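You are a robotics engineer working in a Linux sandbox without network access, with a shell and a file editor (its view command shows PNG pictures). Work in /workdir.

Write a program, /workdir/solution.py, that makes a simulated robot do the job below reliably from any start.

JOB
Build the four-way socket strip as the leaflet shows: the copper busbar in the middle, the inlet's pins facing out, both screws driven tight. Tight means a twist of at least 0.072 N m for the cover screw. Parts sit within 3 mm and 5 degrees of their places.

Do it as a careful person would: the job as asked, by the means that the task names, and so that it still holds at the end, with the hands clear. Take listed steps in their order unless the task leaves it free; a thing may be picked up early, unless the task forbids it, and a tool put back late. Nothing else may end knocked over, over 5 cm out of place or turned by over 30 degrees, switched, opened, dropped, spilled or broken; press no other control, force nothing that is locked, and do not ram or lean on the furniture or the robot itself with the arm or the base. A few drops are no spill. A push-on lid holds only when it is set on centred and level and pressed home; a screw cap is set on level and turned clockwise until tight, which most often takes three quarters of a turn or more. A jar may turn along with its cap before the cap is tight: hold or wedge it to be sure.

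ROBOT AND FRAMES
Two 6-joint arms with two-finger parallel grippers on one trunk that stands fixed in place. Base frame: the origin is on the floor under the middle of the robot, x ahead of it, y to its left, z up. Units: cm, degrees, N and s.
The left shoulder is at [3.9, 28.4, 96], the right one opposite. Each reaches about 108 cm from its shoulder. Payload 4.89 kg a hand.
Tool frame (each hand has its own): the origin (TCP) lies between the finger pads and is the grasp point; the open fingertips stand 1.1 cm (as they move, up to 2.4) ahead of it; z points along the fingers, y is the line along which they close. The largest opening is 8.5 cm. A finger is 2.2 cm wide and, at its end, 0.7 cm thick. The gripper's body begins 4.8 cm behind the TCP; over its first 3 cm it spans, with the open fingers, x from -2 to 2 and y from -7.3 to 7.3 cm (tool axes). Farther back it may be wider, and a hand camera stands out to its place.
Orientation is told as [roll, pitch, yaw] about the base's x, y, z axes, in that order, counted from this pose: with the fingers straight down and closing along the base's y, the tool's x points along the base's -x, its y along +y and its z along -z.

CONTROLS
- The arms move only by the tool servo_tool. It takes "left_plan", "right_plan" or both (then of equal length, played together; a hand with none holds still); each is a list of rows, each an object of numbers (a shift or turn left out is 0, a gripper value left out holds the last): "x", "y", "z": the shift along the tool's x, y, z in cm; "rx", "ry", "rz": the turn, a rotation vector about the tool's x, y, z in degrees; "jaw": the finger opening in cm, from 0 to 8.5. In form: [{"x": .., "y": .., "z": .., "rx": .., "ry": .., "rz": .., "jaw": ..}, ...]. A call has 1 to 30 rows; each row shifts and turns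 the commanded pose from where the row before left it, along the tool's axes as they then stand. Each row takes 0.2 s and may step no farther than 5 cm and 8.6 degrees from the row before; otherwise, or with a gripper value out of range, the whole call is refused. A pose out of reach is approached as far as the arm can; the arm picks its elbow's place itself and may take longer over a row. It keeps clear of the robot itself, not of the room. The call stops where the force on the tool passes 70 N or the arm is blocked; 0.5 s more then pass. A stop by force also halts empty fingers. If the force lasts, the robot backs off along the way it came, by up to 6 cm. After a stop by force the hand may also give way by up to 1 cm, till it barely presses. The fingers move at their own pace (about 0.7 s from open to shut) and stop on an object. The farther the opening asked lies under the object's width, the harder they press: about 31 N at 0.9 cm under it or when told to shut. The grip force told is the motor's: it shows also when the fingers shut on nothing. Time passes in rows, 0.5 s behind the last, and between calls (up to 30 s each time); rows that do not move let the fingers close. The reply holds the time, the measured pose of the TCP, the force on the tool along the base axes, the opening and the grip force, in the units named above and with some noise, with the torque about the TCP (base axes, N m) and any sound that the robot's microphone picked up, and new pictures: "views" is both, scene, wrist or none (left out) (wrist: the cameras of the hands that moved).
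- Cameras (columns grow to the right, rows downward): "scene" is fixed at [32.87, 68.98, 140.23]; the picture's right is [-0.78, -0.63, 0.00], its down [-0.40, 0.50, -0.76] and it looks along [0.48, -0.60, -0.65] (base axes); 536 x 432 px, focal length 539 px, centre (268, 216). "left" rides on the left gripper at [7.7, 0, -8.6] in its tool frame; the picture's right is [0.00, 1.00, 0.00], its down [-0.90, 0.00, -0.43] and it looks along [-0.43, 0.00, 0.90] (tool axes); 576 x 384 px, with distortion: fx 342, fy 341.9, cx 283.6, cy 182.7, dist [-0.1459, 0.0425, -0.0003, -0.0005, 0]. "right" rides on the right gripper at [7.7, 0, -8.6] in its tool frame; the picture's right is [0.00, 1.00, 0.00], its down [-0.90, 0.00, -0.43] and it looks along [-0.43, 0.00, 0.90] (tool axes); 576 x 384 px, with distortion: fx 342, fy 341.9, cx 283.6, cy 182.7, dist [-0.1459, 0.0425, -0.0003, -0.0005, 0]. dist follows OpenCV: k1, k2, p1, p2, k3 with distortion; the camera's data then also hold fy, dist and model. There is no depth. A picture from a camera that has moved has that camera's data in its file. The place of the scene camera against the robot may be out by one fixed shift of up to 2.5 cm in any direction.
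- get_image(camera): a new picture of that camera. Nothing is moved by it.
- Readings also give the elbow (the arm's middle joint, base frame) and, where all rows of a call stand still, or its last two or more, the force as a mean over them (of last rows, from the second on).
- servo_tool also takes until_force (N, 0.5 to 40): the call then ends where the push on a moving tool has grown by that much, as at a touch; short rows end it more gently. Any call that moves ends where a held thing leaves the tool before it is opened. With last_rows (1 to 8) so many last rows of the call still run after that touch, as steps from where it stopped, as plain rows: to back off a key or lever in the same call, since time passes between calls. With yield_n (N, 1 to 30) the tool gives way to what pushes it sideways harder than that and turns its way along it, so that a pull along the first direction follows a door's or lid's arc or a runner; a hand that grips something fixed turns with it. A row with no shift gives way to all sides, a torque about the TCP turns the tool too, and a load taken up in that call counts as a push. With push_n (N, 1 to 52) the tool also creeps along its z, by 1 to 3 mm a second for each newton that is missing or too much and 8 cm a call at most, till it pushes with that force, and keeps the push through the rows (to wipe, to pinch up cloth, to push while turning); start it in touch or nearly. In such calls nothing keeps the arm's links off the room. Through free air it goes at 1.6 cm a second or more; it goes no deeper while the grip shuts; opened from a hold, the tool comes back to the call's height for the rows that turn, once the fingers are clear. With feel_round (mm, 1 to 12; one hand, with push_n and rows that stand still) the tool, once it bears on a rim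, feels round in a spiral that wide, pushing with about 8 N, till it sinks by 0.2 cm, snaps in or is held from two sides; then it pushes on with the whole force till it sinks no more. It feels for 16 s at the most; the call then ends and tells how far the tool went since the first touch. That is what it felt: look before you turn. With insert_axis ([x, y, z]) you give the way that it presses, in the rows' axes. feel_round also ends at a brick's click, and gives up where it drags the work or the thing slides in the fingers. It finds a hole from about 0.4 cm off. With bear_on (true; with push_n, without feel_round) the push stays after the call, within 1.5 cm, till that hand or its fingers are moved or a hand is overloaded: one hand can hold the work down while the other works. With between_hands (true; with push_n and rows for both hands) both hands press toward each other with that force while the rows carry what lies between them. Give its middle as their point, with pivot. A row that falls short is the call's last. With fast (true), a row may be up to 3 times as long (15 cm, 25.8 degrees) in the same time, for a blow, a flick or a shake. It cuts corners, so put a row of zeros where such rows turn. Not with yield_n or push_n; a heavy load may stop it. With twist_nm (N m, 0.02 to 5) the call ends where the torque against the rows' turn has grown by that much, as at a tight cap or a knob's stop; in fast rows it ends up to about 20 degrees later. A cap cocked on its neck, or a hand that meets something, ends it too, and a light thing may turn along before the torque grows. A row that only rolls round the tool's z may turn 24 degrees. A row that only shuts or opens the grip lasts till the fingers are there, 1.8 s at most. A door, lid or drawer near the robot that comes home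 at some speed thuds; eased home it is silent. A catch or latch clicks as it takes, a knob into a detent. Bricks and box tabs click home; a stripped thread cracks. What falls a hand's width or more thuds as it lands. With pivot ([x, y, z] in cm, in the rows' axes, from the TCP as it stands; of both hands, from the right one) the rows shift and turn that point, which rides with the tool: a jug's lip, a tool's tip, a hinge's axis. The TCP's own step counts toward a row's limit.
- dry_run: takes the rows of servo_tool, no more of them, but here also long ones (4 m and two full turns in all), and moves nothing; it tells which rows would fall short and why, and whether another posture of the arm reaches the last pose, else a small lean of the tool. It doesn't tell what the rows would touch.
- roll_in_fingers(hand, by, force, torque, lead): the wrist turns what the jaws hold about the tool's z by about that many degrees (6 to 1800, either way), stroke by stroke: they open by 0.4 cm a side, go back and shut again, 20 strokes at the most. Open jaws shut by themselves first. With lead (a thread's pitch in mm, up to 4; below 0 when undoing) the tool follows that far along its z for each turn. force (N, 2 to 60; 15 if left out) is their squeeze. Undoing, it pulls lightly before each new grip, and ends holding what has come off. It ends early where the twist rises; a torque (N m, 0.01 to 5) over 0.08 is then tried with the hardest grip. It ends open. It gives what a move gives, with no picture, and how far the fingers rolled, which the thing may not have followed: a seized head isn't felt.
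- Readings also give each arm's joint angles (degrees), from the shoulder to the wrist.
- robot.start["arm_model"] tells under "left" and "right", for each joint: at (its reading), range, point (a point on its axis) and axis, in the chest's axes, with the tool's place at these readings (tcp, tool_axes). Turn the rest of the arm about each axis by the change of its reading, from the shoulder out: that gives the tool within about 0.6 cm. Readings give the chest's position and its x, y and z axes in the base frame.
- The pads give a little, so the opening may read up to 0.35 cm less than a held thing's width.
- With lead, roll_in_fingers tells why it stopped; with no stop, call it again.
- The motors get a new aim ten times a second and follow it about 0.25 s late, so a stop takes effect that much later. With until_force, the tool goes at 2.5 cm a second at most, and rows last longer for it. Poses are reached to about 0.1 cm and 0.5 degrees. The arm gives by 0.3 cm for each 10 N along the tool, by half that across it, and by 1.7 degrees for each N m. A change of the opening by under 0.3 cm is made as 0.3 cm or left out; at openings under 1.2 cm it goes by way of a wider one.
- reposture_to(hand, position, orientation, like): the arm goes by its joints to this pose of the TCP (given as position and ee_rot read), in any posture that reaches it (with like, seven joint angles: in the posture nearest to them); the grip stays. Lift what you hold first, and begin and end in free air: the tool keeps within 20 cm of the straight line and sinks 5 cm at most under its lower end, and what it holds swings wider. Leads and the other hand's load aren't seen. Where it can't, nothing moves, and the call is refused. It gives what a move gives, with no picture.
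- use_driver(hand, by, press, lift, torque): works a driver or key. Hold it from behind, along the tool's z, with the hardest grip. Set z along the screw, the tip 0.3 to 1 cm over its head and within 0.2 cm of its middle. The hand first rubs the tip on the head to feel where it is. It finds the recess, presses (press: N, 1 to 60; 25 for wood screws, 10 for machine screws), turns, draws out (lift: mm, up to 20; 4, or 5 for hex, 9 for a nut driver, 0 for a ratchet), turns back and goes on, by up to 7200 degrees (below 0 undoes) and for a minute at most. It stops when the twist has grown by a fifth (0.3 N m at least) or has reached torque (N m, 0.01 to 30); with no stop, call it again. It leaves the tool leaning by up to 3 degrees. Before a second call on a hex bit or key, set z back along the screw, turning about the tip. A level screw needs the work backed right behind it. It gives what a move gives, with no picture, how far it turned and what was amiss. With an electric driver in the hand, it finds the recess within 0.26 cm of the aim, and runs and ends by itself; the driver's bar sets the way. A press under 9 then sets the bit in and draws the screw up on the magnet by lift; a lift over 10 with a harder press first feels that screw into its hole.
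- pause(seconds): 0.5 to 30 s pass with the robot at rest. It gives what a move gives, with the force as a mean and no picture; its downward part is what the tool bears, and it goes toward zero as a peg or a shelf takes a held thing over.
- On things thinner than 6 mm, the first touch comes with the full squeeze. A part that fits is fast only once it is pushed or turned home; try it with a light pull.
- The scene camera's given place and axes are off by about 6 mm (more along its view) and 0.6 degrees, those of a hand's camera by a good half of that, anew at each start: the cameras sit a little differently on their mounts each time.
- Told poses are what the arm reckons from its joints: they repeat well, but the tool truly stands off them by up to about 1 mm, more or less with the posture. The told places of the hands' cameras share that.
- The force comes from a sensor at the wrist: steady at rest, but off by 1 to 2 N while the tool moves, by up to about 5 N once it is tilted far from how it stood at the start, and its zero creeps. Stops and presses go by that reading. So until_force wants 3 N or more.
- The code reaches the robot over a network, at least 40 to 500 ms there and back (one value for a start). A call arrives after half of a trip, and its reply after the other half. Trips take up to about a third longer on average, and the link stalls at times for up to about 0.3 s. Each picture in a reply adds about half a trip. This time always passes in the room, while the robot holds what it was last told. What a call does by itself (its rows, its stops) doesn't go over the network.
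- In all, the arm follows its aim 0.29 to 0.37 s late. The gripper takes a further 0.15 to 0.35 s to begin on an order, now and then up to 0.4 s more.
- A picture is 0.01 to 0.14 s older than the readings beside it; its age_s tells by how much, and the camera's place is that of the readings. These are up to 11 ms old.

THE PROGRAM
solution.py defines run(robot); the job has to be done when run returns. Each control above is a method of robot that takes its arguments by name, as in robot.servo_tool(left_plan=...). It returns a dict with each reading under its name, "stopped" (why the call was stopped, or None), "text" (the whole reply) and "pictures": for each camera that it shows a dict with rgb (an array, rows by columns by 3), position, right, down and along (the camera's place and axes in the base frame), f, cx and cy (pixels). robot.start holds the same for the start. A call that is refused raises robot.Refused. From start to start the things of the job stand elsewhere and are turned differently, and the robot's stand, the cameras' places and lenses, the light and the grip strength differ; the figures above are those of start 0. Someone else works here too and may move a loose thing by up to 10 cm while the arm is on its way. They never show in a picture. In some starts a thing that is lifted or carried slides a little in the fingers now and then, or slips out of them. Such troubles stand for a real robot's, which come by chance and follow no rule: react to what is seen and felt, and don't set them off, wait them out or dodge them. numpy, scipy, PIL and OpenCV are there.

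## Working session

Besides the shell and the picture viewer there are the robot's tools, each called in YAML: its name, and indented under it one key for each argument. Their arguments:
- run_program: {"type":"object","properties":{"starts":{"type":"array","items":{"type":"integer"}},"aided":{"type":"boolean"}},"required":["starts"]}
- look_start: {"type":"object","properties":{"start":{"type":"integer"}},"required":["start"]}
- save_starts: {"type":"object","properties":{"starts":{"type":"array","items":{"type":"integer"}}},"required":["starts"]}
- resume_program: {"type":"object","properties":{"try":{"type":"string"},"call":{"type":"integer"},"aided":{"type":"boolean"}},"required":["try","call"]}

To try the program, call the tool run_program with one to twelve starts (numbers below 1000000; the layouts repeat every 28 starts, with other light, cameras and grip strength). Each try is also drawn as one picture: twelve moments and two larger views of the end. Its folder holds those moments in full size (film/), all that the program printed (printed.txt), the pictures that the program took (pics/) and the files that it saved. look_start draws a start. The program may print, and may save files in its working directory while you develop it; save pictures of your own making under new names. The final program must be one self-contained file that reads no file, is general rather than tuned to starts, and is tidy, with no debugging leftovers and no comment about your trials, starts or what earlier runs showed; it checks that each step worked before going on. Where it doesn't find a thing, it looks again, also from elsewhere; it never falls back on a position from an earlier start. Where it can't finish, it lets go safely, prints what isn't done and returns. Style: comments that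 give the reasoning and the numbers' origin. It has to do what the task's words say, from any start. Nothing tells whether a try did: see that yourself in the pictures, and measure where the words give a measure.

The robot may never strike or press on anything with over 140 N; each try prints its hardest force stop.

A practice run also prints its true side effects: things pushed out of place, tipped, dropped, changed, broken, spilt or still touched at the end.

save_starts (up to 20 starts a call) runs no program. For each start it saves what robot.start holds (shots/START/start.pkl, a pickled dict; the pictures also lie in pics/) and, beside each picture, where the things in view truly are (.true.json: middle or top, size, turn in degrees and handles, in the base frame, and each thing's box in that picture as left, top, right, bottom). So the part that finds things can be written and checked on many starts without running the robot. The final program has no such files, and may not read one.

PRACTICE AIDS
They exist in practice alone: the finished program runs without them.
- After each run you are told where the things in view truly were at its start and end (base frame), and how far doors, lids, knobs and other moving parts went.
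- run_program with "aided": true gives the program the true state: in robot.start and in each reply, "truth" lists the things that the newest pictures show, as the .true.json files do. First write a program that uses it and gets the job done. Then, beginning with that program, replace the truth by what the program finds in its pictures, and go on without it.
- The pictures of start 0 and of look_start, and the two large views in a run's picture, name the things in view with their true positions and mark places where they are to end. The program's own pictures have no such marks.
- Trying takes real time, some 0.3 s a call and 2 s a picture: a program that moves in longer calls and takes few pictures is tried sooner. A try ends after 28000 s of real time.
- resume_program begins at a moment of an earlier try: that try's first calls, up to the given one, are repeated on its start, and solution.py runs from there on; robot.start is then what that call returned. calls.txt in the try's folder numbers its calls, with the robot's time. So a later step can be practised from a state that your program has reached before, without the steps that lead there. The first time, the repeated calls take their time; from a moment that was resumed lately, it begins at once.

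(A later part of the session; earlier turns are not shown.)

run_program:
  starts: [10,16,26,8,24,0,20,5]
  aided: true

```text
start 10: the program ran to its end; ended at 1362 s after 485 calls; force stops 0; side effects: none; picture: runs/046_start10/film.png
truly, at the start (base frame, cm): strip base middle [69.9, -11.6, 75.7], turned 89.0 degrees; brass busbar middle [66.2, 16.8, 75.2], turned -105.0 degrees; copper busbar middle [91.2, 22.2, 74.8], turned 91.0 degrees; brass busbar middle [69.7, 15.9, 75.2], turned -105.0 degrees; socket insert middle [83.3, 28.2, 75.1], turned 97.0 degrees; safety shutter middle [82.5, -32.3, 74.5], turned -27.0 degrees; socket insert middle [90.9, 8.5, 75.1], turned -73.0 degrees; safety shutter middle [67.5, -47.4, 74.5], turned -122.0 degrees; socket insert middle [103.9, 26.3, 75.1], turned -66.0 degrees; safety shutter middle [75.0, -48.5, 74.5], turned 172.0 degrees; socket insert middle [83.2, 1.1, 75.1], turned 169.0 degrees; safety shutter middle [67.2, -33.2, 74.5], turned -62.0 degrees; power inlet middle [82.3, -19.0, 75.2], turned 90.0 degrees; overload cutout middle [75.7, -33.2, 75.8], turned 53.0 degrees; surge block middle [86.7, -32.0, 75.1], turned 81.0 degrees; rocker unit middle [82.8, -39.8, 75.9], turned 46.0 degrees
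truly, at the end (base frame, cm): strip base middle [69.9, -11.1, 75.7], turned 89.0 degrees; brass busbar middle [66.2, 16.8, 75.2], turned -105.0 degrees; copper busbar middle [91.2, 22.2, 74.8], turned 91.0 degrees; brass busbar middle [69.7, 15.9, 75.2], turned -105.0 degrees; socket insert middle [83.3, 28.2, 75.1], turned 97.0 degrees; safety shutter middle [82.5, -32.3, 74.5], turned -27.0 degrees; socket insert middle [90.9, 8.5, 75.1], turned -73.0 degrees; safety shutter middle [67.5, -47.4, 74.5], turned -122.0 degrees; socket insert middle [103.9, 26.3, 75.1], turned -66.0 degrees; safety shutter middle [75.0, -48.5, 74.5], turned 172.0 degrees; socket insert middle [83.2, 1.1, 75.1], turned 169.0 degrees; safety shutter middle [67.2, -33.2, 74.5], turned -62.0 degrees; power inlet middle [82.3, -19.0, 75.2], turned 90.0 degrees; overload cutout middle [75.7, -33.2, 75.8], turned 53.0 degrees; surge block middle [86.7, -32.0, 75.1], turned 81.0 degrees; rocker unit middle [82.8, -39.8, 75.9], turned 46.0 degrees
end 1361.5 485 76

start 16: the program ran to its end; ended at 417 s after 145 calls; force stops 0; side effects: none; picture: runs/046_start16/film.png
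truly, at the start (base frame, cm): strip base middle [77.8, -6.6, 75.7], turned -85.0 degrees; brass busbar middle [61.3, 30.4, 74.8], turned -88.0 degrees; copper busbar middle [85.7, 12.8, 74.8], turned -9.0 degrees; brass busbar middle [81.1, 25.9, 74.8], turned -107.0 degrees; socket insert middle [104.1, 20.3, 75.1], turned -8.0 degrees; safety shutter middle [73.4, -40.8, 74.5], turned 79.0 degrees; socket insert middle [87.3, 41.4, 75.1], turned 115.0 degrees; safety shutter middle [68.5, -25.0, 74.5], turned 119.0 degrees; socket insert middle [89.6, 25.6, 75.1], turned 163.0 degrees; safety shutter middle [61.7, -26.2, 74.5], turned 51.0 degrees; socket insert middle [68.0, 1.5, 75.1], turned 25.0 degrees; safety shutter middle [68.8, -31.9, 74.5], turned -93.0 degrees; power inlet middle [79.6, -39.9, 75.2], turned -100.0 degrees; overload cutout middle [66.4, -42.4, 75.8], turned -10.0 degrees; surge block middle [86.6, -45.0, 75.1], turned -48.0 degrees; rocker unit middle [68.3, -9.1, 75.9], turned -165.0 degrees
truly, at the end (base frame, cm): strip base middle [77.8, -6.8, 75.7], turned -85.0 degrees; brass busbar middle [61.3, 30.4, 74.8], turned -88.0 degrees; copper busbar middle [85.7, 12.8, 74.8], turned -9.0 degrees; brass busbar middle [81.1, 25.9, 74.8], turned -107.0 degrees; socket insert middle [104.1, 20.3, 75.1], turned -8.0 degrees; safety shutter middle [73.4, -40.8, 74.5], turned 79.0 degrees; socket insert middle [87.3, 41.4, 75.1], turned 115.0 degrees; safety shutter middle [68.5, -25.0, 74.5], turned 119.0 degrees; socket insert middle [89.6, 25.6, 75.1], turned 163.0 degrees; safety shutter middle [61.7, -26.2, 74.5], turned 51.0 degrees; socket insert middle [68.0, 1.5, 75.1], turned 25.0 degrees; safety shutter middle [68.8, -31.9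, 74.5], turned -93.0 degrees; power inlet middle [79.6, -39.9, 75.2], turned -100.0 degrees; overload cutout middle [66.4, -42.4, 75.8], turned -10.0 degrees; surge block middle [86.6, -45.0, 75.1], turned -48.0 degrees; rocker unit middle [68.3, -9.1, 75.9], turned -165.0 degrees
end 416.6 145 39

start 26: the program ran to its end; ended at 496 s after 169 calls; force stops 0; side effects: none; picture: runs/046_start26/film.png
truly, at the start (base frame, cm): strip base middle [82.6, -6.9, 75.7], turned 87.0 degrees; brass busbar middle [63.3, 28.8, 74.8], turned 87.0 degrees; copper busbar middle [76.4, 22.3, 75.2], turned -87.0 degrees; brass busbar middle [89.0, 17.1, 74.8], turned 173.0 degrees; socket insert middle [89.2, 39.0, 75.1], turned -40.0 degrees; safety shutter middle [70.5, -21.3, 74.5], turned -67.0 degrees; socket insert middle [72.1, -8.0, 75.1], turned 22.0 degrees; safety shutter middle [78.8, -30.4, 74.5], turned -115.0 degrees; socket insert middle [68.7, 40.6, 75.1], turned -137.0 degrees; safety shutter middle [107.0, -30.9, 74.5], turned -67.0 degrees; socket insert middle [93.1, 26.8, 75.1], turned -2.0 degrees; safety shutter middle [65.6, -36.2, 74.5], turned -66.0 degrees; power inlet middle [72.9, -41.1, 75.2], turned -114.0 degrees; overload cutout middle [74.3, -54.0, 75.8], turned 178.0 degrees; surge block middle [66.2, 0.2, 75.1], turned 37.0 degrees; rocker unit middle [74.3, -15.0, 75.9], turned 92.0 degrees
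truly, at the end (base frame, cm): strip base middle [79.8, -10.6, 75.7], turned 97.0 degrees; brass busbar middle [63.3, 28.8, 74.8], turned 87.0 degrees; copper busbar middle [76.4, 22.3, 75.2], turned -87.0 degrees; brass busbar middle [89.0, 17.1, 74.8], turned 173.0 degrees; socket insert middle [89.2, 39.0, 75.1], turned -40.0 degrees; safety shutter middle [70.5, -21.3, 74.5], turned -67.0 degrees; socket insert middle [72.1, -8.0, 75.1], turned 22.0 degrees; safety shutter middle [78.8, -30.4, 74.5], turned -115.0 degrees; socket insert middle [68.7, 40.6, 75.1], turned -137.0 degrees; safety shutter middle [107.0, -30.9, 74.5], turned -67.0 degrees; socket insert middle [93.1, 26.8, 75.1], turned -2.0 degrees; safety shutter middle [65.6, -36.2, 74.5], turned -66.0 degrees; power inlet middle [72.9, -41.1, 75.2], turned -114.0 degrees; overload cutout middle [74.3, -54.0, 75.8], turned 178.0 degrees; surge block middle [66.2, 0.2, 75.1], turned 37.0 degrees; rocker unit middle [74.3, -15.0, 75.9], turned 92.0 degrees
end 495.9 169 40

start 8: the program ran to its end; ended at 1011 s after 350 calls; force stops 0; side effects: none; picture: runs/046_start8/film.png
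truly, at the start (base frame, cm): strip base middle [74.2, -0.3, 75.7], turned -54.0 degrees; brass busbar middle [64.8, 30.3, 74.8], turned 72.0 degrees; copper busbar middle [76.6, 49.1, 74.8], turned -158.0 degrees; brass busbar middle [75.6, 33.9, 75.2], turned -88.0 degrees; socket insert middle [101.6, 36.0, 75.1], turned -136.0 degrees; safety shutter middle [66.1, -31.6, 74.5], turned -35.0 degrees; socket insert middle [88.9, 24.8, 75.1], turned 79.0 degrees; safety shutter middle [85.0, -22.8, 74.5], turned 145.0 degrees; socket insert middle [90.0, 43.3, 75.1], turned 109.0 degrees; safety shutter middle [71.0, -43.5, 74.5], turned -31.0 degrees; socket insert middle [76.2, 18.2, 75.1], turned 101.0 degrees; safety shutter middle [65.3, -18.1, 74.5], turned -89.0 degrees; power inlet middle [76.7, -20.7, 75.2], turned 79.0 degrees; overload cutout middle [87.4, -37.3, 75.8], turned -70.0 degrees; surge block middle [77.8, -29.3, 75.1], turned 5.0 degrees; rocker unit middle [70.4, -25.5, 75.9], turned 103.0 degrees
truly, at the end (base frame, cm): strip base middle [74.6, -0.7, 75.7], turned -54.0 degrees; brass busbar middle [64.8, 30.3, 74.8], turned 72.0 degrees; copper busbar middle [76.6, 49.1, 74.8], turned -158.0 degrees; brass busbar middle [75.6, 33.9, 75.2], turned -88.0 degrees; socket insert middle [101.6, 36.0, 75.1], turned -136.0 degrees; safety shutter middle [66.1, -31.6, 74.5], turned -35.0 degrees; socket insert middle [88.9, 24.8, 75.1], turned 79.0 degrees; safety shutter middle [85.0, -22.8, 74.5], turned 145.0 degrees; socket insert middle [90.0, 43.3, 75.1], turned 109.0 degrees; safety shutter middle [71.0, -43.5, 74.5], turned -31.0 degrees; socket insert middle [76.2, 18.2, 75.1], turned 101.0 degrees; safety shutter middle [65.3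, -18.1, 74.5], turned -89.0 degrees; power inlet middle [76.7, -20.7, 75.2], turned 79.0 degrees; overload cutout middle [87.4, -37.3, 75.8], turned -70.0 degrees; surge block middle [77.8, -29.3, 75.1], turned 5.0 degrees; rocker unit middle [70.4, -25.5, 75.9], turned 103.0 degrees
end 1010.7 350 61

start 24: the program ran to its end; ended at 774 s after 277 calls; force stops 0; side effects: none; picture: runs/046_start24/film.png
truly, at the start (base frame, cm): strip base middle [74.3, 1.5, 75.7], turned -85.0 degrees; brass busbar middle [65.3, 43.6, 74.8], turned 7.0 degrees; copper busbar middle [81.6, 4.6, 74.8], turned 90.0 degrees; brass busbar middle [68.8, 29.0, 75.2], turned -90.0 degrees; socket insert middle [80.8, 41.7, 75.1], turned 159.0 degrees; safety shutter middle [63.8, -39.8, 74.5], turned 52.0 degrees; socket insert middle [102.3, 26.9, 75.1], turned 109.0 degrees; safety shutter middle [60.4, -12.6, 74.5], turned -11.0 degrees; socket insert middle [62.0, 13.5, 75.1], turned -38.0 degrees; safety shutter middle [65.2, -21.8, 74.5], turned -51.0 degrees; socket insert middle [86.8, 23.5, 75.1], turned -32.0 degrees; safety shutter middle [70.1, -30.2, 74.5], turned -92.0 degrees; power inlet middle [96.3, -28.5, 75.2], turned -72.0 degrees; overload cutout middle [71.6, -17.6, 75.8], turned 165.0 degrees; surge block middle [62.8, -5.4, 75.1], turned -6.0 degrees; rocker unit middle [71.6, -35.9, 75.9], turned 139.0 degrees
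truly, at the end (base frame, cm): strip base middle [74.2, 3.8, 75.7], turned -85.0 degrees; brass busbar middle [65.3, 43.6, 74.8], turned 7.0 degrees; copper busbar middle [81.6, 4.6, 74.8], turned 90.0 degrees; brass busbar middle [68.8, 29.0, 75.2], turned -90.0 degrees; socket insert middle [80.8, 41.7, 75.1], turned 159.0 degrees; safety shutter middle [63.8, -39.8, 74.5], turned 52.0 degrees; socket insert middle [102.3, 26.9, 75.1], turned 109.0 degrees; safety shutter middle [60.4, -12.6, 74.5], turned -11.0 degrees; socket insert middle [62.0, 13.5, 75.1], turned -38.0 degrees; safety shutter middle [65.2, -21.8, 74.5], turned -51.0 degrees; socket insert middle [86.8, 23.5, 75.1], turned -32.0 degrees; safety shutter middle [70.1, -30.2, 74.5], turned -92.0 degrees; power inlet middle [96.3, -28.5, 75.2], turned -72.0 degrees; overload cutout middle [71.6, -17.6, 75.8], turned 165.0 degrees; surge block middle [62.8, -5.4, 75.1], turned -6.0 degrees; rocker unit middle [71.6, -35.9, 75.9], turned 139.0 degrees
end 774.1 277 48

start 0: the program ran to its end; ended at 559 s after 173 calls; force stops 0; side effects: none; picture: runs/046_start0/film.png
truly, at the start (base frame, cm): strip base middle [76.9, 6.6, 75.7], turned -95.0 degrees; brass busbar middle [64.5, 37.6, 75.2], turned -92.0 degrees; copper busbar middle [85.8, 28.8, 74.8], turned 176.0 degrees; brass busbar middle [68.1, 37.6, 75.2], turned -92.0 degrees; socket insert middle [80.8, 46.0, 75.1], turned 136.0 degrees; safety shutter middle [67.9, -41.9, 74.5], turned -32.0 degrees; socket insert middle [84.9, 36.0, 75.1], turned 180.0 degrees; safety shutter middle [62.6, 7.9, 74.5], turned -84.0 degrees; socket insert middle [68.8, 16.4, 75.1], turned 10.0 degrees; safety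 shutter middle [105.0, -25.4, 74.5], turned -93.0 degrees; socket insert middle [94.5, 35.2, 75.1], turned -29.0 degrees; safety shutter middle [76.5, -22.0, 74.5], turned -64.0 degrees; power inlet middle [69.5, -35.9, 75.2], turned -32.0 degrees; overload cutout middle [81.6, -24.0, 75.8], turned 178.0 degrees; surge block middle [62.7, -6.9, 75.1], turned 127.0 degrees; rocker unit middle [61.2, -27.6, 75.9], turned -62.0 degrees
truly, at the end (base frame, cm): strip base middle [76.1, -3.1, 75.7], turned -84.0 degrees; brass busbar middle [64.5, 37.6, 75.2], turned -92.0 degrees; copper busbar middle [85.8, 28.8, 74.8], turned 176.0 degrees; brass busbar middle [68.1, 37.6, 75.2], turned -92.0 degrees; socket insert middle [80.8, 46.0, 75.1], turned 136.0 degrees; safety shutter middle [67.9, -41.9, 74.5], turned -32.0 degrees; socket insert middle [84.9, 36.0, 75.1], turned 180.0 degrees; socket insert middle [68.8, 16.4, 75.1], turned 10.0 degrees; safety shutter middle [105.0, -25.4, 74.5], turned -93.0 degrees; socket insert middle [94.5, 35.2, 75.1], turned -29.0 degrees; power inlet middle [69.5, -35.9, 75.2], turned -32.0 degrees; overload cutout middle [81.6, -24.0, 75.8], turned 178.0 degrees; surge block middle [62.7, -6.9, 75.1], turned 127.0 degrees; rocker unit middle [61.2, -27.6, 75.9], turned -62.0 degrees; pilot lens middle [68.6, -17.5, 75.8], turned 27.0 degrees; strip cover middle [76.1, -3.2, 76.2], turned -84.0 degrees
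end 559.0 173 40

start 20: the program ran to its end; ended at 664 s after 224 calls; force stops 0; side effects: none; picture: runs/046_start20/film.png
truly, at the start (base frame, cm): strip base middle [87.0, 2.8, 75.7], turned 86.0 degrees; brass busbar middle [75.5, 34.3, 75.2], turned -95.0 degrees; copper busbar middle [82.7, 33.7, 75.2], turned -95.0 degrees; brass busbar middle [79.1, 34.0, 75.2], turned -95.0 degrees; socket insert middle [70.9, 8.5, 75.1], turned -155.0 degrees; safety shutter middle [71.6, -34.6, 74.5], turned 175.0 degrees; socket insert middle [106.1, 20.2, 75.1], turned 160.0 degrees; safety shutter middle [77.5, -45.6, 74.5], turned -49.0 degrees; socket insert middle [78.1, 9.4, 75.1], turned -92.0 degrees; safety shutter middle [72.5, -6.7, 74.5], turned -154.0 degrees; socket insert middle [91.9, 42.2, 75.1], turned -177.0 degrees; safety shutter middle [81.3, -31.6, 74.5], turned -61.0 degrees; power inlet middle [76.6, -37.1, 75.2], turned -93.0 degrees; overload cutout middle [71.9, -17.5, 75.8], turned -123.0 degrees; surge block middle [79.0, -6.4, 75.1], turned -3.0 degrees; rocker unit middle [75.7, 2.0, 75.9], turned -79.0 degrees
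truly, at the end (base frame, cm): strip base middle [86.0, -22.8, 75.7], turned 97.0 degrees; brass busbar middle [75.5, 34.3, 75.2], turned -95.0 degrees; copper busbar middle [82.7, 33.7, 75.2], turned -95.0 degrees; brass busbar middle [79.1, 34.0, 75.2], turned -95.0 degrees; socket insert middle [70.9, 8.5, 75.1], turned -155.0 degrees; safety shutter middle [71.6, -34.6, 74.5], turned 175.0 degrees; socket insert middle [106.1, 20.2, 75.1], turned 160.0 degrees; safety shutter middle [77.5, -45.6, 74.5], turned -49.0 degrees; socket insert middle [78.1, 9.4, 75.1], turned -92.0 degrees; safety shutter middle [72.5, -6.7, 74.5], turned -154.0 degrees; socket insert middle [91.9, 42.2, 75.1], turned -177.0 degrees; safety shutter middle [81.3, -31.6, 74.5], turned -61.0 degrees; power inlet middle [76.6, -37.1, 75.2], turned -93.0 degrees; overload cutout middle [71.9, -17.5, 75.8], turned -123.0 degrees; surge block middle [79.0, -6.4, 75.1], turned -3.0 degrees; rocker unit middle [75.7, 2.0, 75.9], turned -79.0 degrees
end 664.3 224 46

start 5: the program ran to its end; ended at 1261 s after 404 calls; force stops 0; side effects: none; picture: runs/046_start5/film.png
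truly, at the start (base frame, cm): strip base middle [70.7, -13.5, 75.7], turned -121.0 degrees; brass busbar middle [70.0, 19.7, 75.2], turned -90.0 degrees; copper busbar middle [88.9, 14.0, 74.8], turned 21.0 degrees; brass busbar middle [73.6, 19.7, 75.2], turned -90.0 degrees; socket insert middle [95.2, 36.8, 75.1], turned -140.0 degrees; safety shutter middle [77.6, -33.1, 74.5], turned 161.0 degrees; socket insert middle [84.7, 21.7, 75.1], turned 159.0 degrees; safety shutter middle [63.3, -33.2, 74.5], turned -76.0 degrees; socket insert middle [71.8, 44.6, 75.1], turned 151.0 degrees; safety shutter middle [64.1, -38.5, 74.5], turned 133.0 degrees; socket insert middle [99.6, 23.1, 75.1], turned -70.0 degrees; safety shutter middle [71.3, -32.1, 74.5], turned -91.0 degrees; power inlet middle [62.8, -43.8, 75.2], turned -3.0 degrees; overload cutout middle [72.8, -40.5, 75.8], turned -101.0 degrees; surge block middle [93.5, -13.5, 75.1], turned 68.0 degrees; rocker unit middle [75.5, -45.3, 75.9], turned 3.0 degrees
truly, at the end (base frame, cm): strip base middle [70.3, -14.7, 75.7], turned -119.0 degrees; brass busbar middle [70.0, 19.7, 75.2], turned -90.0 degrees; copper busbar middle [88.9, 14.0, 74.8], turned 21.0 degrees; brass busbar middle [73.6, 19.7, 75.2], turned -90.0 degrees; socket insert middle [95.2, 36.8, 75.1], turned -140.0 degrees; safety shutter middle [77.6, -33.1, 74.5], turned 161.0 degrees; socket insert middle [84.7, 21.7, 75.1], turned 159.0 degrees; safety shutter middle [63.5, -34.2, 74.5], turned -84.0 degrees; socket insert middle [71.8, 44.6, 75.1], turned 151.0 degrees; safety shutter middle [64.1, -38.5, 74.5], turned 133.0 degrees; socket insert middle [99.6, 23.1, 75.1], turned -70.0 degrees; safety shutter middle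 [71.3, -32.1, 74.5], turned -91.0 degrees; power inlet middle [62.8, -43.8, 75.2], turned -3.0 degrees; overload cutout middle [72.8, -40.5, 75.8], turned -101.0 degrees; surge block middle [93.5, -13.5, 75.1], turned 68.0 degrees; rocker unit middle [75.5, -45.3, 75.9], turned 3.0 degrees
end 1261.1 404 74
```

```bash
cd /workdir; for s in 10 16 26 8 24 0 20 5; do echo "== $s"; awk '/=== step 18/{f=1} f' runs/046_start$s/log.txt | grep "swung\|on thread\|SETBACK\| head \|looked\|peck\|touch gap" | awk '{ if ($4=="peck") printf "p"; else if ($4=="touch") printf " T%s", $6; else if ($4=="swung") printf " sw%s", $NF; else if ($4=="on") printf " %s:%s", $6,$7; else if ($4=="head") printf " HEAD%s%s%s%s\n", $5,$6,$7,$8; else printf " [%s]\n", substr($0, index($0,$4), 110)}'; done
```

```text
== 10
 [SETBACK no hand can take the screw where it lies]
 [looked for screw 0.42 ('0.51', '[97.89 -7.74 74.20 | -9.9 83.9 10.9]') []]
 [SETBACK no hand can take the screw where it lies]
 [looked for screw 0.42 ('0.57', '[97.95 -7.75 74.20 | -13.0 83.6 14.4]') []]
 [SETBACK no hand can take the screw where it lies]
 [looked for screw 0.42 ('0.55', '[98.01 -7.77 74.20 | -10.7 83.9 11.8]') []]
 [SETBACK no hand can take the screw where it lies]
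 [looked for screw 0.42 ('0.56', '[97.92 -7.75 74.20 | -10.2 83.9 11.2]') []]
 [SETBACK no hand can take the screw where it lies]
 [looked for screw 0.42 ('0.50', '[97.98 -7.77 74.20 | -11.6 83.8 12.8]') []]
 [SETBACK no hand can take the screw where it lies]
 [looked for screw 0.42 ('0.57', '[97.92 -7.71 74.11 | -6.7 80.7 11.2]') []]
 T0.80pp sw0.0] 2:-0.11 -3:-0.19 7:-0.20 T0.74pppppppppppppppppp T0.72pppppppppppppppppp [SETBACK the screw does not go into its seat]
 [looked for screw 0.42 ('0.59', '[77.43 -13.10 74.20 | 43.3 76.1 -47.8]') []]
 T0.64pp sw0.02] 2:-0.11 -3:-0.31 7:-0.28 T0.81pppppppppp sw-0.7] 2:-0.71 HEAD[0.06,-0.12,0.7]0.73
 T1.20pppppppppppppppppp T0.88pppppppppppppp sw-0.02] 2:-0.56 HEAD[0.12,-0.06,0.28]0.73
== 16
 T-0.23 sw-0.23] 2:-0.52 -3:-0.72 HEAD[-0.0,-0.0,0.4]0.79
 T0.94p sw-0.15] 2:-0.67 HEAD[-0.0,0.06,0.52]0.70
== 26
 T0.43ppp sw-0.19] 2:-1.02 HEAD[-0.0,-0.06,0.34]0.77
 T0.92p sw-0.1] 2:-0.34 -3:-0.80 HEAD[0.12,-0.0,0.34]0.72
== 8
 T0.85pp sw0.06] 2:-0.09 -3:-0.30 7:-0.34 T0.87pppppppppppppppppp T0.83pppppppppp sw-0.71] 2:-0.71 HEAD[-0.0,-0.0,0.28]0.77
 [SETBACK the screw does not go into its seat]
 [looked for screw 0.42 ('0.51', '[75.59 -14.86 74.15 | -80.0 25.9 81.6]') []]
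 [SETBACK the screw does not go into its seat]
 [looked for screw 0.42 ('0.53', '[75.57 -14.94 74.20 | -82.2 52.3 90.8]') []]
 T0.92pppp sw-0.02] 2:-0.22 -3:-0.77 HEAD[0.06,-0.0,0.46]0.79
== 24
 T0.39pppp sw-0.15] 2:-0.33 -3:-0.61 HEAD[-0.06,0.06,0.28]0.64
 T0.63pppppppp sw-0.03] 2:-0.07 -3:-0.13 7:-0.04 T0.50pppppppppppppppppp [SETBACK the screw does not go into its seat]
 [looked for screw 0.42 ('0.56', '[68.09 -13.01 74.20 | -66.7 64.1 73.6]') []]
 T0.70ppppppp sw-0.12] 2:-0.27 -3:-0.59 HEAD[0.06,0.06,0.34]0.68
== 0
 T0.55ppp sw-0.22] 2:-0.36 -3:-0.66 HEAD[-0.06,-0.0,0.28]0.71
 T0.88p sw-0.11] 2:-0.72 HEAD[0.06,-0.0,0.34]0.75
== 20
 [SETBACK the screw is not in the jaws as it should be]
 [looked for screw 0.42 ('0.57', '[76.60 -10.20 74.20 | 47.0 74.6 -51.9]') []]
 T0.44pp sw-0.28] 2:-0.57 HEAD[-0.06,-0.0,0.34]0.77
 T0.95pppppppppp sw-0.07] 2:-0.18 -3:-0.58 HEAD[0.12,-0.0,0.34]0.76
== 5
 T0.89pp sw-0.02] 2:-0.22 -3:-0.76 HEAD[-0.06,-0.0,0.4]0.77
 T-0.09 sw-0.09] 2:-0.20 -3:-0.40 7:-0.35 T0.71pppppppppppppppppp T0.68pppppppppppppppppp [SETBACK the screw does not go into its seat]
 [looked for screw 0.42 ('0.44', '[72.87 -26.82 74.20 | -40.3 77.3 44.5]') []]
 T-0.07 sw-0.07] 2:-0.37 -3:-0.84 HEAD[-0.0,-0.0,0.64]0.82
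```

```bash
cd /workdir && ls && wc -l src/*.py && cat dev/build.sh && cat src/90_job.py
```

```text
__pycache__
dev
pics
runs
shots
solution.py
src
start0
survey
tmp
tools_montage.py
   100 src/10_geometry.py
   143 src/20_shapes.py
   126 src/30_kinds.py
   367 src/40_views.py
   170 src/50_hands.py
   257 src/60_bench.py
   107 src/70_grasps.py
   316 src/80_worker.py
   387 src/90_job.py
  1973 total
#!/bin/bash
# dev/build.sh [run step]: builds solution.py with dev logging; with arguments, for resuming at that step
cd /workdir; cat src/*.py dev/devtail.py > solution.py
if [ -n "$1" ]; then sed -i "s/^RESUME = None/RESUME = ('$1', $2)/" solution.py; grep "=== step $2\$" runs/$1/log.txt; fi
if [ -n "$3" ]; then sed -i "s/^STOP = 99/STOP = $3/" solution.py; fi
if [ -n "$SKIP" ]; then sed -i "s/^SKIP = ()/SKIP = $SKIP/" solution.py; fi
if [ -n "$EXP" ]; then sed -i "/^#EXP/r $EXP" solution.py; fi
python3 -m py_compile solution.py; date


# ---------------------------------------------------------------------------------------------
# The job
# ---------------------------------------------------------------------------------------------

# Seats in the base. Within a step of the leaflet, the parts that need the fingers beside them
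# go in before their neighbours.
BUSBAR_SEATS = [(4.8, -1.4), (4.8, 1.4), (4.8, 0)]  # brass, brass, copper
SMALL_SEATS = {SURGE_BLOCK: (-12.2, 1.3), CUTOUT: (-12.2, -1.3), LENS: (-6.2, -1.7), INLET: (-15, 0), ROCKER: (-9.2, 0)}
# A screw is taken from the mat and held upright by one grasp, so the hand leans at both ends.
SCREW_TILTS = (60, 55)
SCREW_ENTRY = 0.8  # how deep it goes before the leaning fingertips meet the cover; its thread begins 0.75 deeper
OVERSWING = 7  # degrees beyond upright to which the hand then swings
# Places around a hole that leave no gap if the hole takes a tip within 1 of its middle. A grasp errs most along x.
PECKS = sorted(np.vstack([disc(2.8, corners=6)[:, ::-1], disc(5.4, corners=12)]), key=lambda at: length(at * (1, 1.3)))
# For the slender things: within what distance their hole takes the tip, how far it then sinks at least,
# and what push (N) they bear on the rim without folding over in the fingers.
SLENDER = {SCREW: (0.1, 0.5, 4), DRIVER: (0.2, 0.2, 6)}
TIGHT = 0.13  # N m: well over the 0.072 asked for, and half of what turns the whole strip on the mat


def swung(tool, tilt, about):
    """A tool's pose once it has swung about a point, and about its closing line, to that tilt."""
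    return turned(tool, (tilt - yaw_and_tilt(tool)[1]) * tool[:3, 1], about)


class Seat(NamedTuple):
    holder: Thing
    local: np.ndarray  # the part's pose in its holder
    depth: float  # how much higher the part stands when it bears on the rim

    @property
    def pose(self):
        return self.holder.pose @ self.local

    def turned_like(self, part, T):
        """This seat in the one of the part's equivalent turns that is nearest to T."""
        return self._replace(local=min(part.kind.alike(self.local),
                                       key=lambda local: length(rotvec(inverse(T) @ self.holder.pose @ local))))

    def holds(self, part):
        """Is the part here, with no corner of it left up on the rim?"""
        misses = [apply(part.pose, part.kind.hull) - apply(T, part.kind.hull) for T in part.kind.alike(self.pose)]
        play, sunk = (1, 1.5) if part.kind in SLENDER else (0.5, 0.5)  # a screw may be on its thread, or driven
        return any(length(miss[:, :2]).max() < play and -sunk < miss[:, 2].min() and miss[:, 2].max() < 0.6 * self.depth
                   for miss in misses)


class Assembly(Worker):
    def __init__(self, robot):
        super().__init__(robot)
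        self.base, self.cover, self.driver, self.block = (self.bench.all(kind)[0]
                                                          for kind in (BASE, COVER, DRIVER, DRIVER_BLOCK))
        self.driving_hand = None
        stock = self.bench.all
        self.driven = dict.fromkeys(stock(SCREW), 0)  # degrees
        busbars, inserts = zip(stock(BRASS) + stock(COPPER), BUSBAR_SEATS), zip(stock(INSERT), ((x, 0) for x in SOCKETS))
        self.seats = {  # in the leaflet's order
            **{part: Seat(self.base, pose((*place, POCKET_FLOOR)), 0.7) for part, place in [*busbars, *inserts]},
            **{part: Seat(insert, pose((0, 0, RECESS_FLOOR)), 0.3) for part, insert in zip(stock(SHUTTER), stock(INSERT))},
            **{stock(kind)[0]: Seat(self.base, pose((*place, POCKET_FLOOR)), 0.7) for kind, place in SMALL_SEATS.items()}}

    def survey(self):
        """Finds everything, and the error of each hand's camera from views of the base."""
        views = self.overview()
        self.bench.map_room(views)
        self.bench.take_stock(views)
        if self.base.lost:
            self.search_bench()
        self.bench.map_room(views)
        for hand in self.hands[::-1]:
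            point = min((apply(self.base.pose, (x, 0, 1)) for x in (-8, 0, 8)), key=lambda p: length(p - hand.shoulder))
            close = self.look_round(point, 6, 21, [hand])
            T, agreement = calibrate(hand, BASE, self.base.pose, close)
            self.note("calibrated", hand.name, agreement, hand.mount, T)  # DEV
            views += close
        for thing in self.bench.stock:
            thing.lose()
        self.bench.take_stock(views)
        self.note("missing", [thing.kind.name for thing in self.bench.lost])  # DEV
        self.search_bench()
        self.bench.map_room(views)
        self.driving_hand = min(self.hands, key=lambda hand: length(hand.shoulder - self.block.middle))

    def aim_at(self, part, seat):
        """Measures the held part and what takes it in one picture, so that the arm's errors cancel."""
        view = part.holder.look()
        self.measure_held(part, view)
        return self.confirm(seat.holder.root, [view])

    def push_in(self, part, seat):
        """Lowers the held part into its seat, and lets go."""
        hand, over = part.holder, seat.depth + 4

        def goal(height):
            return hand.within_reach(raised(seat.pose @ inverse(part.local), height))

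        for _ in range(3):
            if part.kind is COVER:  # it has the parts to clear, and is held aside since it would hide the base
                over = STRIP_TOP + HEADROOM
                self.travel(hand, hand.within_reach(shifted(goal(over), 6.5 * seat.pose[:3, 1] * np.sign(-seat.pose[0, 1]))))
            else:
                self.travel(hand, goal(over))
            if not self.aim_at(part, seat):
                continue
            if not hand.reaches(seat.pose @ inverse(part.local), 0.6):
                break
            hand.go(goal(over))
            hand.descend(goal(seat.depth + 1.6), goal(seat.depth + 0.6))
            if part.kind is not COVER and not self.aim_at(part, seat):
                continue
            hand.settle(goal(seat.depth + 0.6), part.kind.radius)
            self.note("settled", inverse(goal(seat.depth + 0.6)) @ hand.pose)  # DEV
            if self.feel_in(part, seat) and (part.kind is not SCREW or self.onto_thread(part, seat)):
                return self.let_go(part, seat.pose)
            hand.rise(2)
        raise Setback(f"the {part.kind.name} does not go into its seat")

    def feel_in(self, part, seat):
        """Takes the held part down from right over its seat, and tells whether it has gone home."""
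        hand, depth, goal = part.holder, seat.depth, seat.pose @ inverse(part.local)
        capture, entry, press = SLENDER.get(part.kind, (0, 0, 12))

        def gap():
            return hand.pose[2, 3] - goal[2, 3]

        def is_home():  # the screwdriver drops the rest of the way
            return gap() < (1 if part.kind is DRIVER else 0.6 * min(depth, 0.5))

        hand.touch(raised(goal, -0.8), press)
        self.note("touch gap", gap(), inverse(goal) @ hand.pose, hand.force)  # DEV
        if part.kind in SLENDER:  # it is lifted from place to place, since rubbing would fold it over as well
            for at in itertools.takewhile(lambda _: gap() > depth - entry, PECKS):
                beside = shifted(goal, flat(0, 0, 0, yaw_and_tilt(goal)[0])[:3, :2] @ at * capture)
                hand.go(raised(hand.pose, 1.6), raised(beside, depth + 1.4), raised(beside, depth + 0.5), step=0.6)
                hand.touch(raised(beside, -0.8), press)
                self.note("peck", at, flat(0, 0, 0, -yaw_and_tilt(hand.pose)[0])[:3, :3] @ (hand.pose - goal)[:3, 3])  # DEV
            if gap() > depth - entry:
                return False
        if not is_home():
            hand.play([hand.pose] * 3, push_n=10, feel_round=3, insert_axis=[*map(float, -hand.pose[2, :3])])
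            hand.touch(raised(hand.pose, -depth - 0.8), press)
            self.note("felt", gap(), inverse(goal) @ hand.pose, hand.force)  # DEV
        return is_home()

    def onto_thread(self, screw, seat):
        """Rights the hand, so that its fingertips clear the cover, and lowers the screw onto its thread.

        Tells whether it got there: let go any higher, a screw can spring out and jolt the parts.
        """
        hand, upright = screw.holder, screw.pose
        head, hole = apply(upright, [SCREW_HEAD * UP, SCREW_ENTRY / 2 * UP])
        # The head slips round in the pads, but drags the strip along a little; swinging back undoes that.
        tilts = [*np.arange(yaw_and_tilt(hand.pose)[1] + 2, OVERSWING, 2), OVERSWING, OVERSWING, 5, 3, 2, 2]
        hand.play([swung(hand.pose, tilt, head) for tilt in tilts])
        screw.put(upright, hand)
        start = hand.pose
        self.note("swung", hand.force, screw.pose[:3, 3] - seat.pose[:3, 3])  # DEV
        for tilt in (2, -3, 7):  # if it leans and binds, it is stood up about its hole
            if tilt != 2:
                hand.go(start, swung(start, tilt, hole), step=0.2)
            hand.touch(raised(hand.pose, -1.3), 5, 0.1)
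            self.note("on thread", tilt, screw.pose[2, 3] - seat.pose[2, 3], hand.force)  # DEV
            if screw.pose[2, 3] < seat.pose[2, 3] - 0.55:  # it comes to within 0.15 of the thread, or binds 0.3 short
                return True
        return False

    def sits(self, part, seat, views):
        """Measures from these views how the part has come to sit, and tells whether that is as it should."""
        if part.kind is SCREW:  # on its thread, its head is 0.45 cm above the cover, and may lean 0.2 cm aside
            head, plain = find_head(raised(seat.pose, SCREW_ENTRY), views)
            self.note("head", head, plain)  # DEV
            return plain > 0.6 and length(head[:2]) < 0.35

        def misplaced(T):
            return apply(T, part.kind.hull) - apply(seat.pose, part.kind.hull)

        shape, others = self.bench.shape_of(part), self.bench.others(part)
        fits = [fit(shape, seat.pose, views, ANY_POSE, others, doubt) for doubt in (0, 0.7)]
        T, quality = max(fits, key=lambda found: found[1] - 0.15 * min(1, length(misplaced(found[0])).max()))
        if part.kind is COVER and quality > 0.4 and np.abs(misplaced(T)[:, 2]).max() < 0.25:
            self.base.put(flat(*T[:2, 3], BENCH_TOP, yaw_of(T)))  # it is down all round, so the hidden base went with it
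        part.put(right_way_round(part.kind, T, views, others) if part.kind is INLET else T)
        self.note("inspect", part.kind.name, quality, inverse(seat.pose) @ T, seat.holds(part), *[f[1] for f in fits])  # DEV
        return quality > (0.25 if part.kind is DRIVER else 0.3) and seat.holds(part)

    def inspect(self, part, seat):
        views = self.look_round(part.middle, 3, 18 + part.kind.radius / 3)
        if part.kind is not COVER:
            self.confirm(seat.holder.root, views)
        if not self.sits(part, seat, views):
            part.lose()
            raise Setback(f"the {part.kind.name} does not sit as it should")
        part.put(seat.pose, seat.holder)

    def fit_part(self, part, seat, tilts=UPRIGHT):
        def allows(hand, there):
            """With a screw, the hand has to swing upright along the strip; across it, it would tip the strip."""
            return part.kind is not SCREW or (abs(there[:3, 1] @ self.base.pose[:3, 0]) < 0.55
                                              and hand.reaches(swung(there, OVERSWING, apply(seat.pose, SCREW_HEAD * UP))))

        def plan():
            return plan_grasp(self.bench, self.hands, part, part.kind.alike(seat.pose), tilts,
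                              tightest=0, tilt_cost=0.02, allows=allows)

        if part.holder is not seat.holder:
            grasp = None if seat.holds(part) else self.fetch(part, plan, self.hands)
            seat = seat.turned_like(part, grasp.goal if grasp else part.pose)
            if grasp:
                self.push_in(part, seat)
            self.inspect(part, seat)

    def check_parts(self):
        """Looks the parts over once more, and refits any that later work has jolted out of its seat."""
        views = [view for x in (-11, 0, 9) for view in self.look_round(apply(self.base.pose, (x, 0, 2)), 2, 21)]
        self.confirm(self.base, views)
        for part, seat in self.seats.items():
            if part.holder is seat.holder and part.kind not in (COPPER, BRASS):  # the inserts hold those down
                seat = seat.turned_like(part, part.pose)
                if self.sits(part, seat, views):
                    part.put(seat.pose, seat.holder)
                else:
                    part.lose()
        self.find_lost()
        for part, seat in self.seats.items():
            self.fit_part(part, seat)

    def place_base(self):
        """Shifts the base, if need be, so that the screwdriver's hand reaches both screws upright."""
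        def beyond_reach(points):
            return np.maximum(length(points - self.driving_hand.shoulder[:2]).max(-1) - 88, 0)

        for _ in range(4):
            if beyond_reach(apply(self.base.pose, [(x, 0, 0) for x in SCREW_HOLES])[:, :2]) < 1:
                return
            places = self.bench.free_places(self.base, np.eye(4), yaw_of(self.base.pose) + SLIGHT_TURNS, beyond_reach)
            if not self.move(self.base, [T for merit, T in places if merit > places[0][0] - 0.3]):
                break
        raise Setback("there is no place for the base within the screwdriver's reach")

    def fit_cover(self):
        cover, seat = self.cover, Seat(self.base, pose((0, 0, COVER_SEAT)), 0.5)
        if not seat.holds(cover):
            if apply(cover.pose, COVER.hull)[:, 2].max() > BENCH_TOP + 3.5 and cover.pose[2, 2] > 0.7:  # it is on askew
                self.fetch(cover, lambda: plan_grasp(self.bench, self.hands, cover, [raised(cover.pose, 8)]), self.hands)
                self.put_aside(cover)
            self.place_base()
            self.check_parts()
        self.fit_part(cover, seat)

    def drive(self, screw, seat):
        driver, hand = self.driver, self.driving_hand

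        def plan():
            return plan_grasp(self.bench, [hand], driver, DRIVER.alike(raised(driver.pose, 5)), (0,))

        def goal(height):
            """The tool's pose with the tip that high over the cover, and the wrist in the middle of its range."""
            tip = raised(seat.pose, SCREW_ENTRY + height)
            return min((tip @ flat(0, 0, 0, yaw) @ inverse(driver.local) for yaw in range(0, 360, 15)),
                       key=lambda T: abs(hand.posture(T)[1]))

        def tip_height():
            return driver.pose[2, 3] - BENCH_TOP - STRIP_TOP

        self.fit_part(screw, seat, SCREW_TILTS)
        if driver.holder is not hand:
            self.put_driver_back()
            self.fetch(driver, plan, [hand])
        for _ in range(3):  # aiming anew also finds out whether the screwdriver has slid in the fingers
            self.travel(hand, goal(4))
            if not self.aim_at(driver, seat):
                continue
            hand.descend(goal(2))
            hand.touch(goal(0), 4, 0.1)
            self.note("head touched", tip_height())  # DEV
            start = goal(tip_height() + 0.7)
            hand.go(raised(start, 1), start, step=0.5)
            hand.settle(start, 10)
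            # It must also be down: after its six turns, or with the tip level with the cover, not 0.5 cm higher.
            tight = self.turn_till_tight(hand, screw) and (self.driven[screw] > 5.5 * 360 or tip_height() < 0.3)
            hand.rise(3)
            if tight:
                return
        screw.put(screw.pose)  # to be looked at anew
        raise Setback("the screw does not come tight")

    def turn_till_tight(self, hand, screw):
        """Tells whether the screw has come to resist with the full twist from the very start of a call."""
        for _ in range(8):  # a call makes about two turns
            reply = hand.call("use_driver", hand=hand.name, by=3600, press=10, lift=4, torque=TIGHT)
            self.note("drove", reply["turned"], self.driver.pose[2, 3] - BENCH_TOP - STRIP_TOP, hand.opening)  # DEV
            self.driven[screw] += reply["turned"]
            if hand.opening < 1:
                raise Setback("the screwdriver has slipped out of the fingers")
            grown = "twist" in (reply["stopped"] or "")
            if reply["stopped"] and (not grown or reply["turned"] < 12):
                return grown
        return False

    def put_driver_back(self):
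        seat = Seat(self.block, pose((0, 0, BLOCK_FLOOR)), BLOCK_TOP - BLOCK_FLOOR)
        hand = self.driver.holder
        if isinstance(hand, Hand):
            local = min((seat.local @ flat(0, 0, 0, yaw) for yaw in range(0, 360, 15)),
                        key=lambda T: abs(hand.posture(self.block.pose @ T @ inverse(self.driver.local))[1]))
            seat = seat._replace(local=local)
            self.push_in(self.driver, seat)
            self.inspect(self.driver, seat)
        elif not self.driver.holder:
            self.fit_part(self.driver, seat, (45, 55, -45, -55))

    def tidy_up(self):
        self.put_driver_back()
        block, home = self.block, self.block.first_taken_at
        for _ in range(3):
            if home is None or length((block.pose - home)[:2, 3]) < 2.5:
                return
            # It is square, and was never turned by as much as an eighth of a turn.
            yaw = yaw_of(block.pose) + wrap(yaw_of(home) - yaw_of(block.pose), 90)
            self.move(block, [flat(*home[:3, 3] - short * X, yaw + turn) for turn in (0, -10, 10) for short in (0, 1.5)])
        raise Setback("the screwdriver's block cannot be put back")

    def steps(self):
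        """What is to be done and how, in the leaflet's order."""
        screws = [(screw, Seat(self.base, pose((x, 0, STRIP_TOP - SCREW_ENTRY)), SCREW_ENTRY))
                  for screw, x in zip(self.bench.all(SCREW), SCREW_HOLES)]
        return [("finding the parts", self.survey),
                *((f"fitting the {part.kind.name}", functools.partial(self.fit_part, part, seat))
                  for part, seat in self.seats.items()),
                ("fitting the cover", self.fit_cover),
                *(("setting a screw in", functools.partial(self.fit_part, *screw, SCREW_TILTS)) for screw in screws),
                *(("driving a screw", functools.partial(self.drive, *screw)) for screw in screws),
                ("putting the screwdriver back", self.tidy_up)]

    def free_hands(self):
        """Backs out of whatever went wrong and puts down what the hands still hold."""
        for hand in self.hands:
            if hand.is_out and hand.pose[2, 3] < BENCH_TOP + 25:
                hand.rise(5)
            for thing in [thing for thing in self.bench.stock if thing.holder is hand]:
                hand.set_jaw(0)
                if hand.opening > 0.08 and thing is self.driver:
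                    with contextlib.suppress(Setback):
                        self.put_driver_back()
                    if thing.holder is not hand:
                        continue
                    hand.rise(5)
                    hand.set_jaw(0)
                if hand.opening > 0.08:
                    self.put_aside(thing)
                thing.lose()

    def attempt(self, step):
        """Carries a step out, with a few fresh starts. Returns the last setback if it never worked."""
        last, self.vain_searches = None, 0
        for _ in range(15):
            try:
                if last:
                    self.free_hands()
                    self.find_lost()
                step()
                return None
            except (Setback, ValueError) as setback:  # the latter comes of pictures that show no edge to fit
                self.note("SETBACK", setback if isinstance(setback, Setback) else __import__("traceback").format_exc())  # DEV
                last = setback
                if self.vain_searches > 2:
                    break
        return last

    def work(self):
        steps = self.steps()
        for number, (_, step) in enumerate(steps):
            setback = self.attempt(step)
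            if setback:
                print(f"Giving up, since {setback}. Not done: {', '.join(name for name, _ in steps[number:])}.")
                break
        for finish in [self.free_hands] + [functools.partial(self.travel, hand, hand.park) for hand in self.hands]:
            try:
                finish()
            except Setback as setback:
                print(f"The hands are not clear, since {setback}.")


def run(robot):
    Assembly(robot).work()
```

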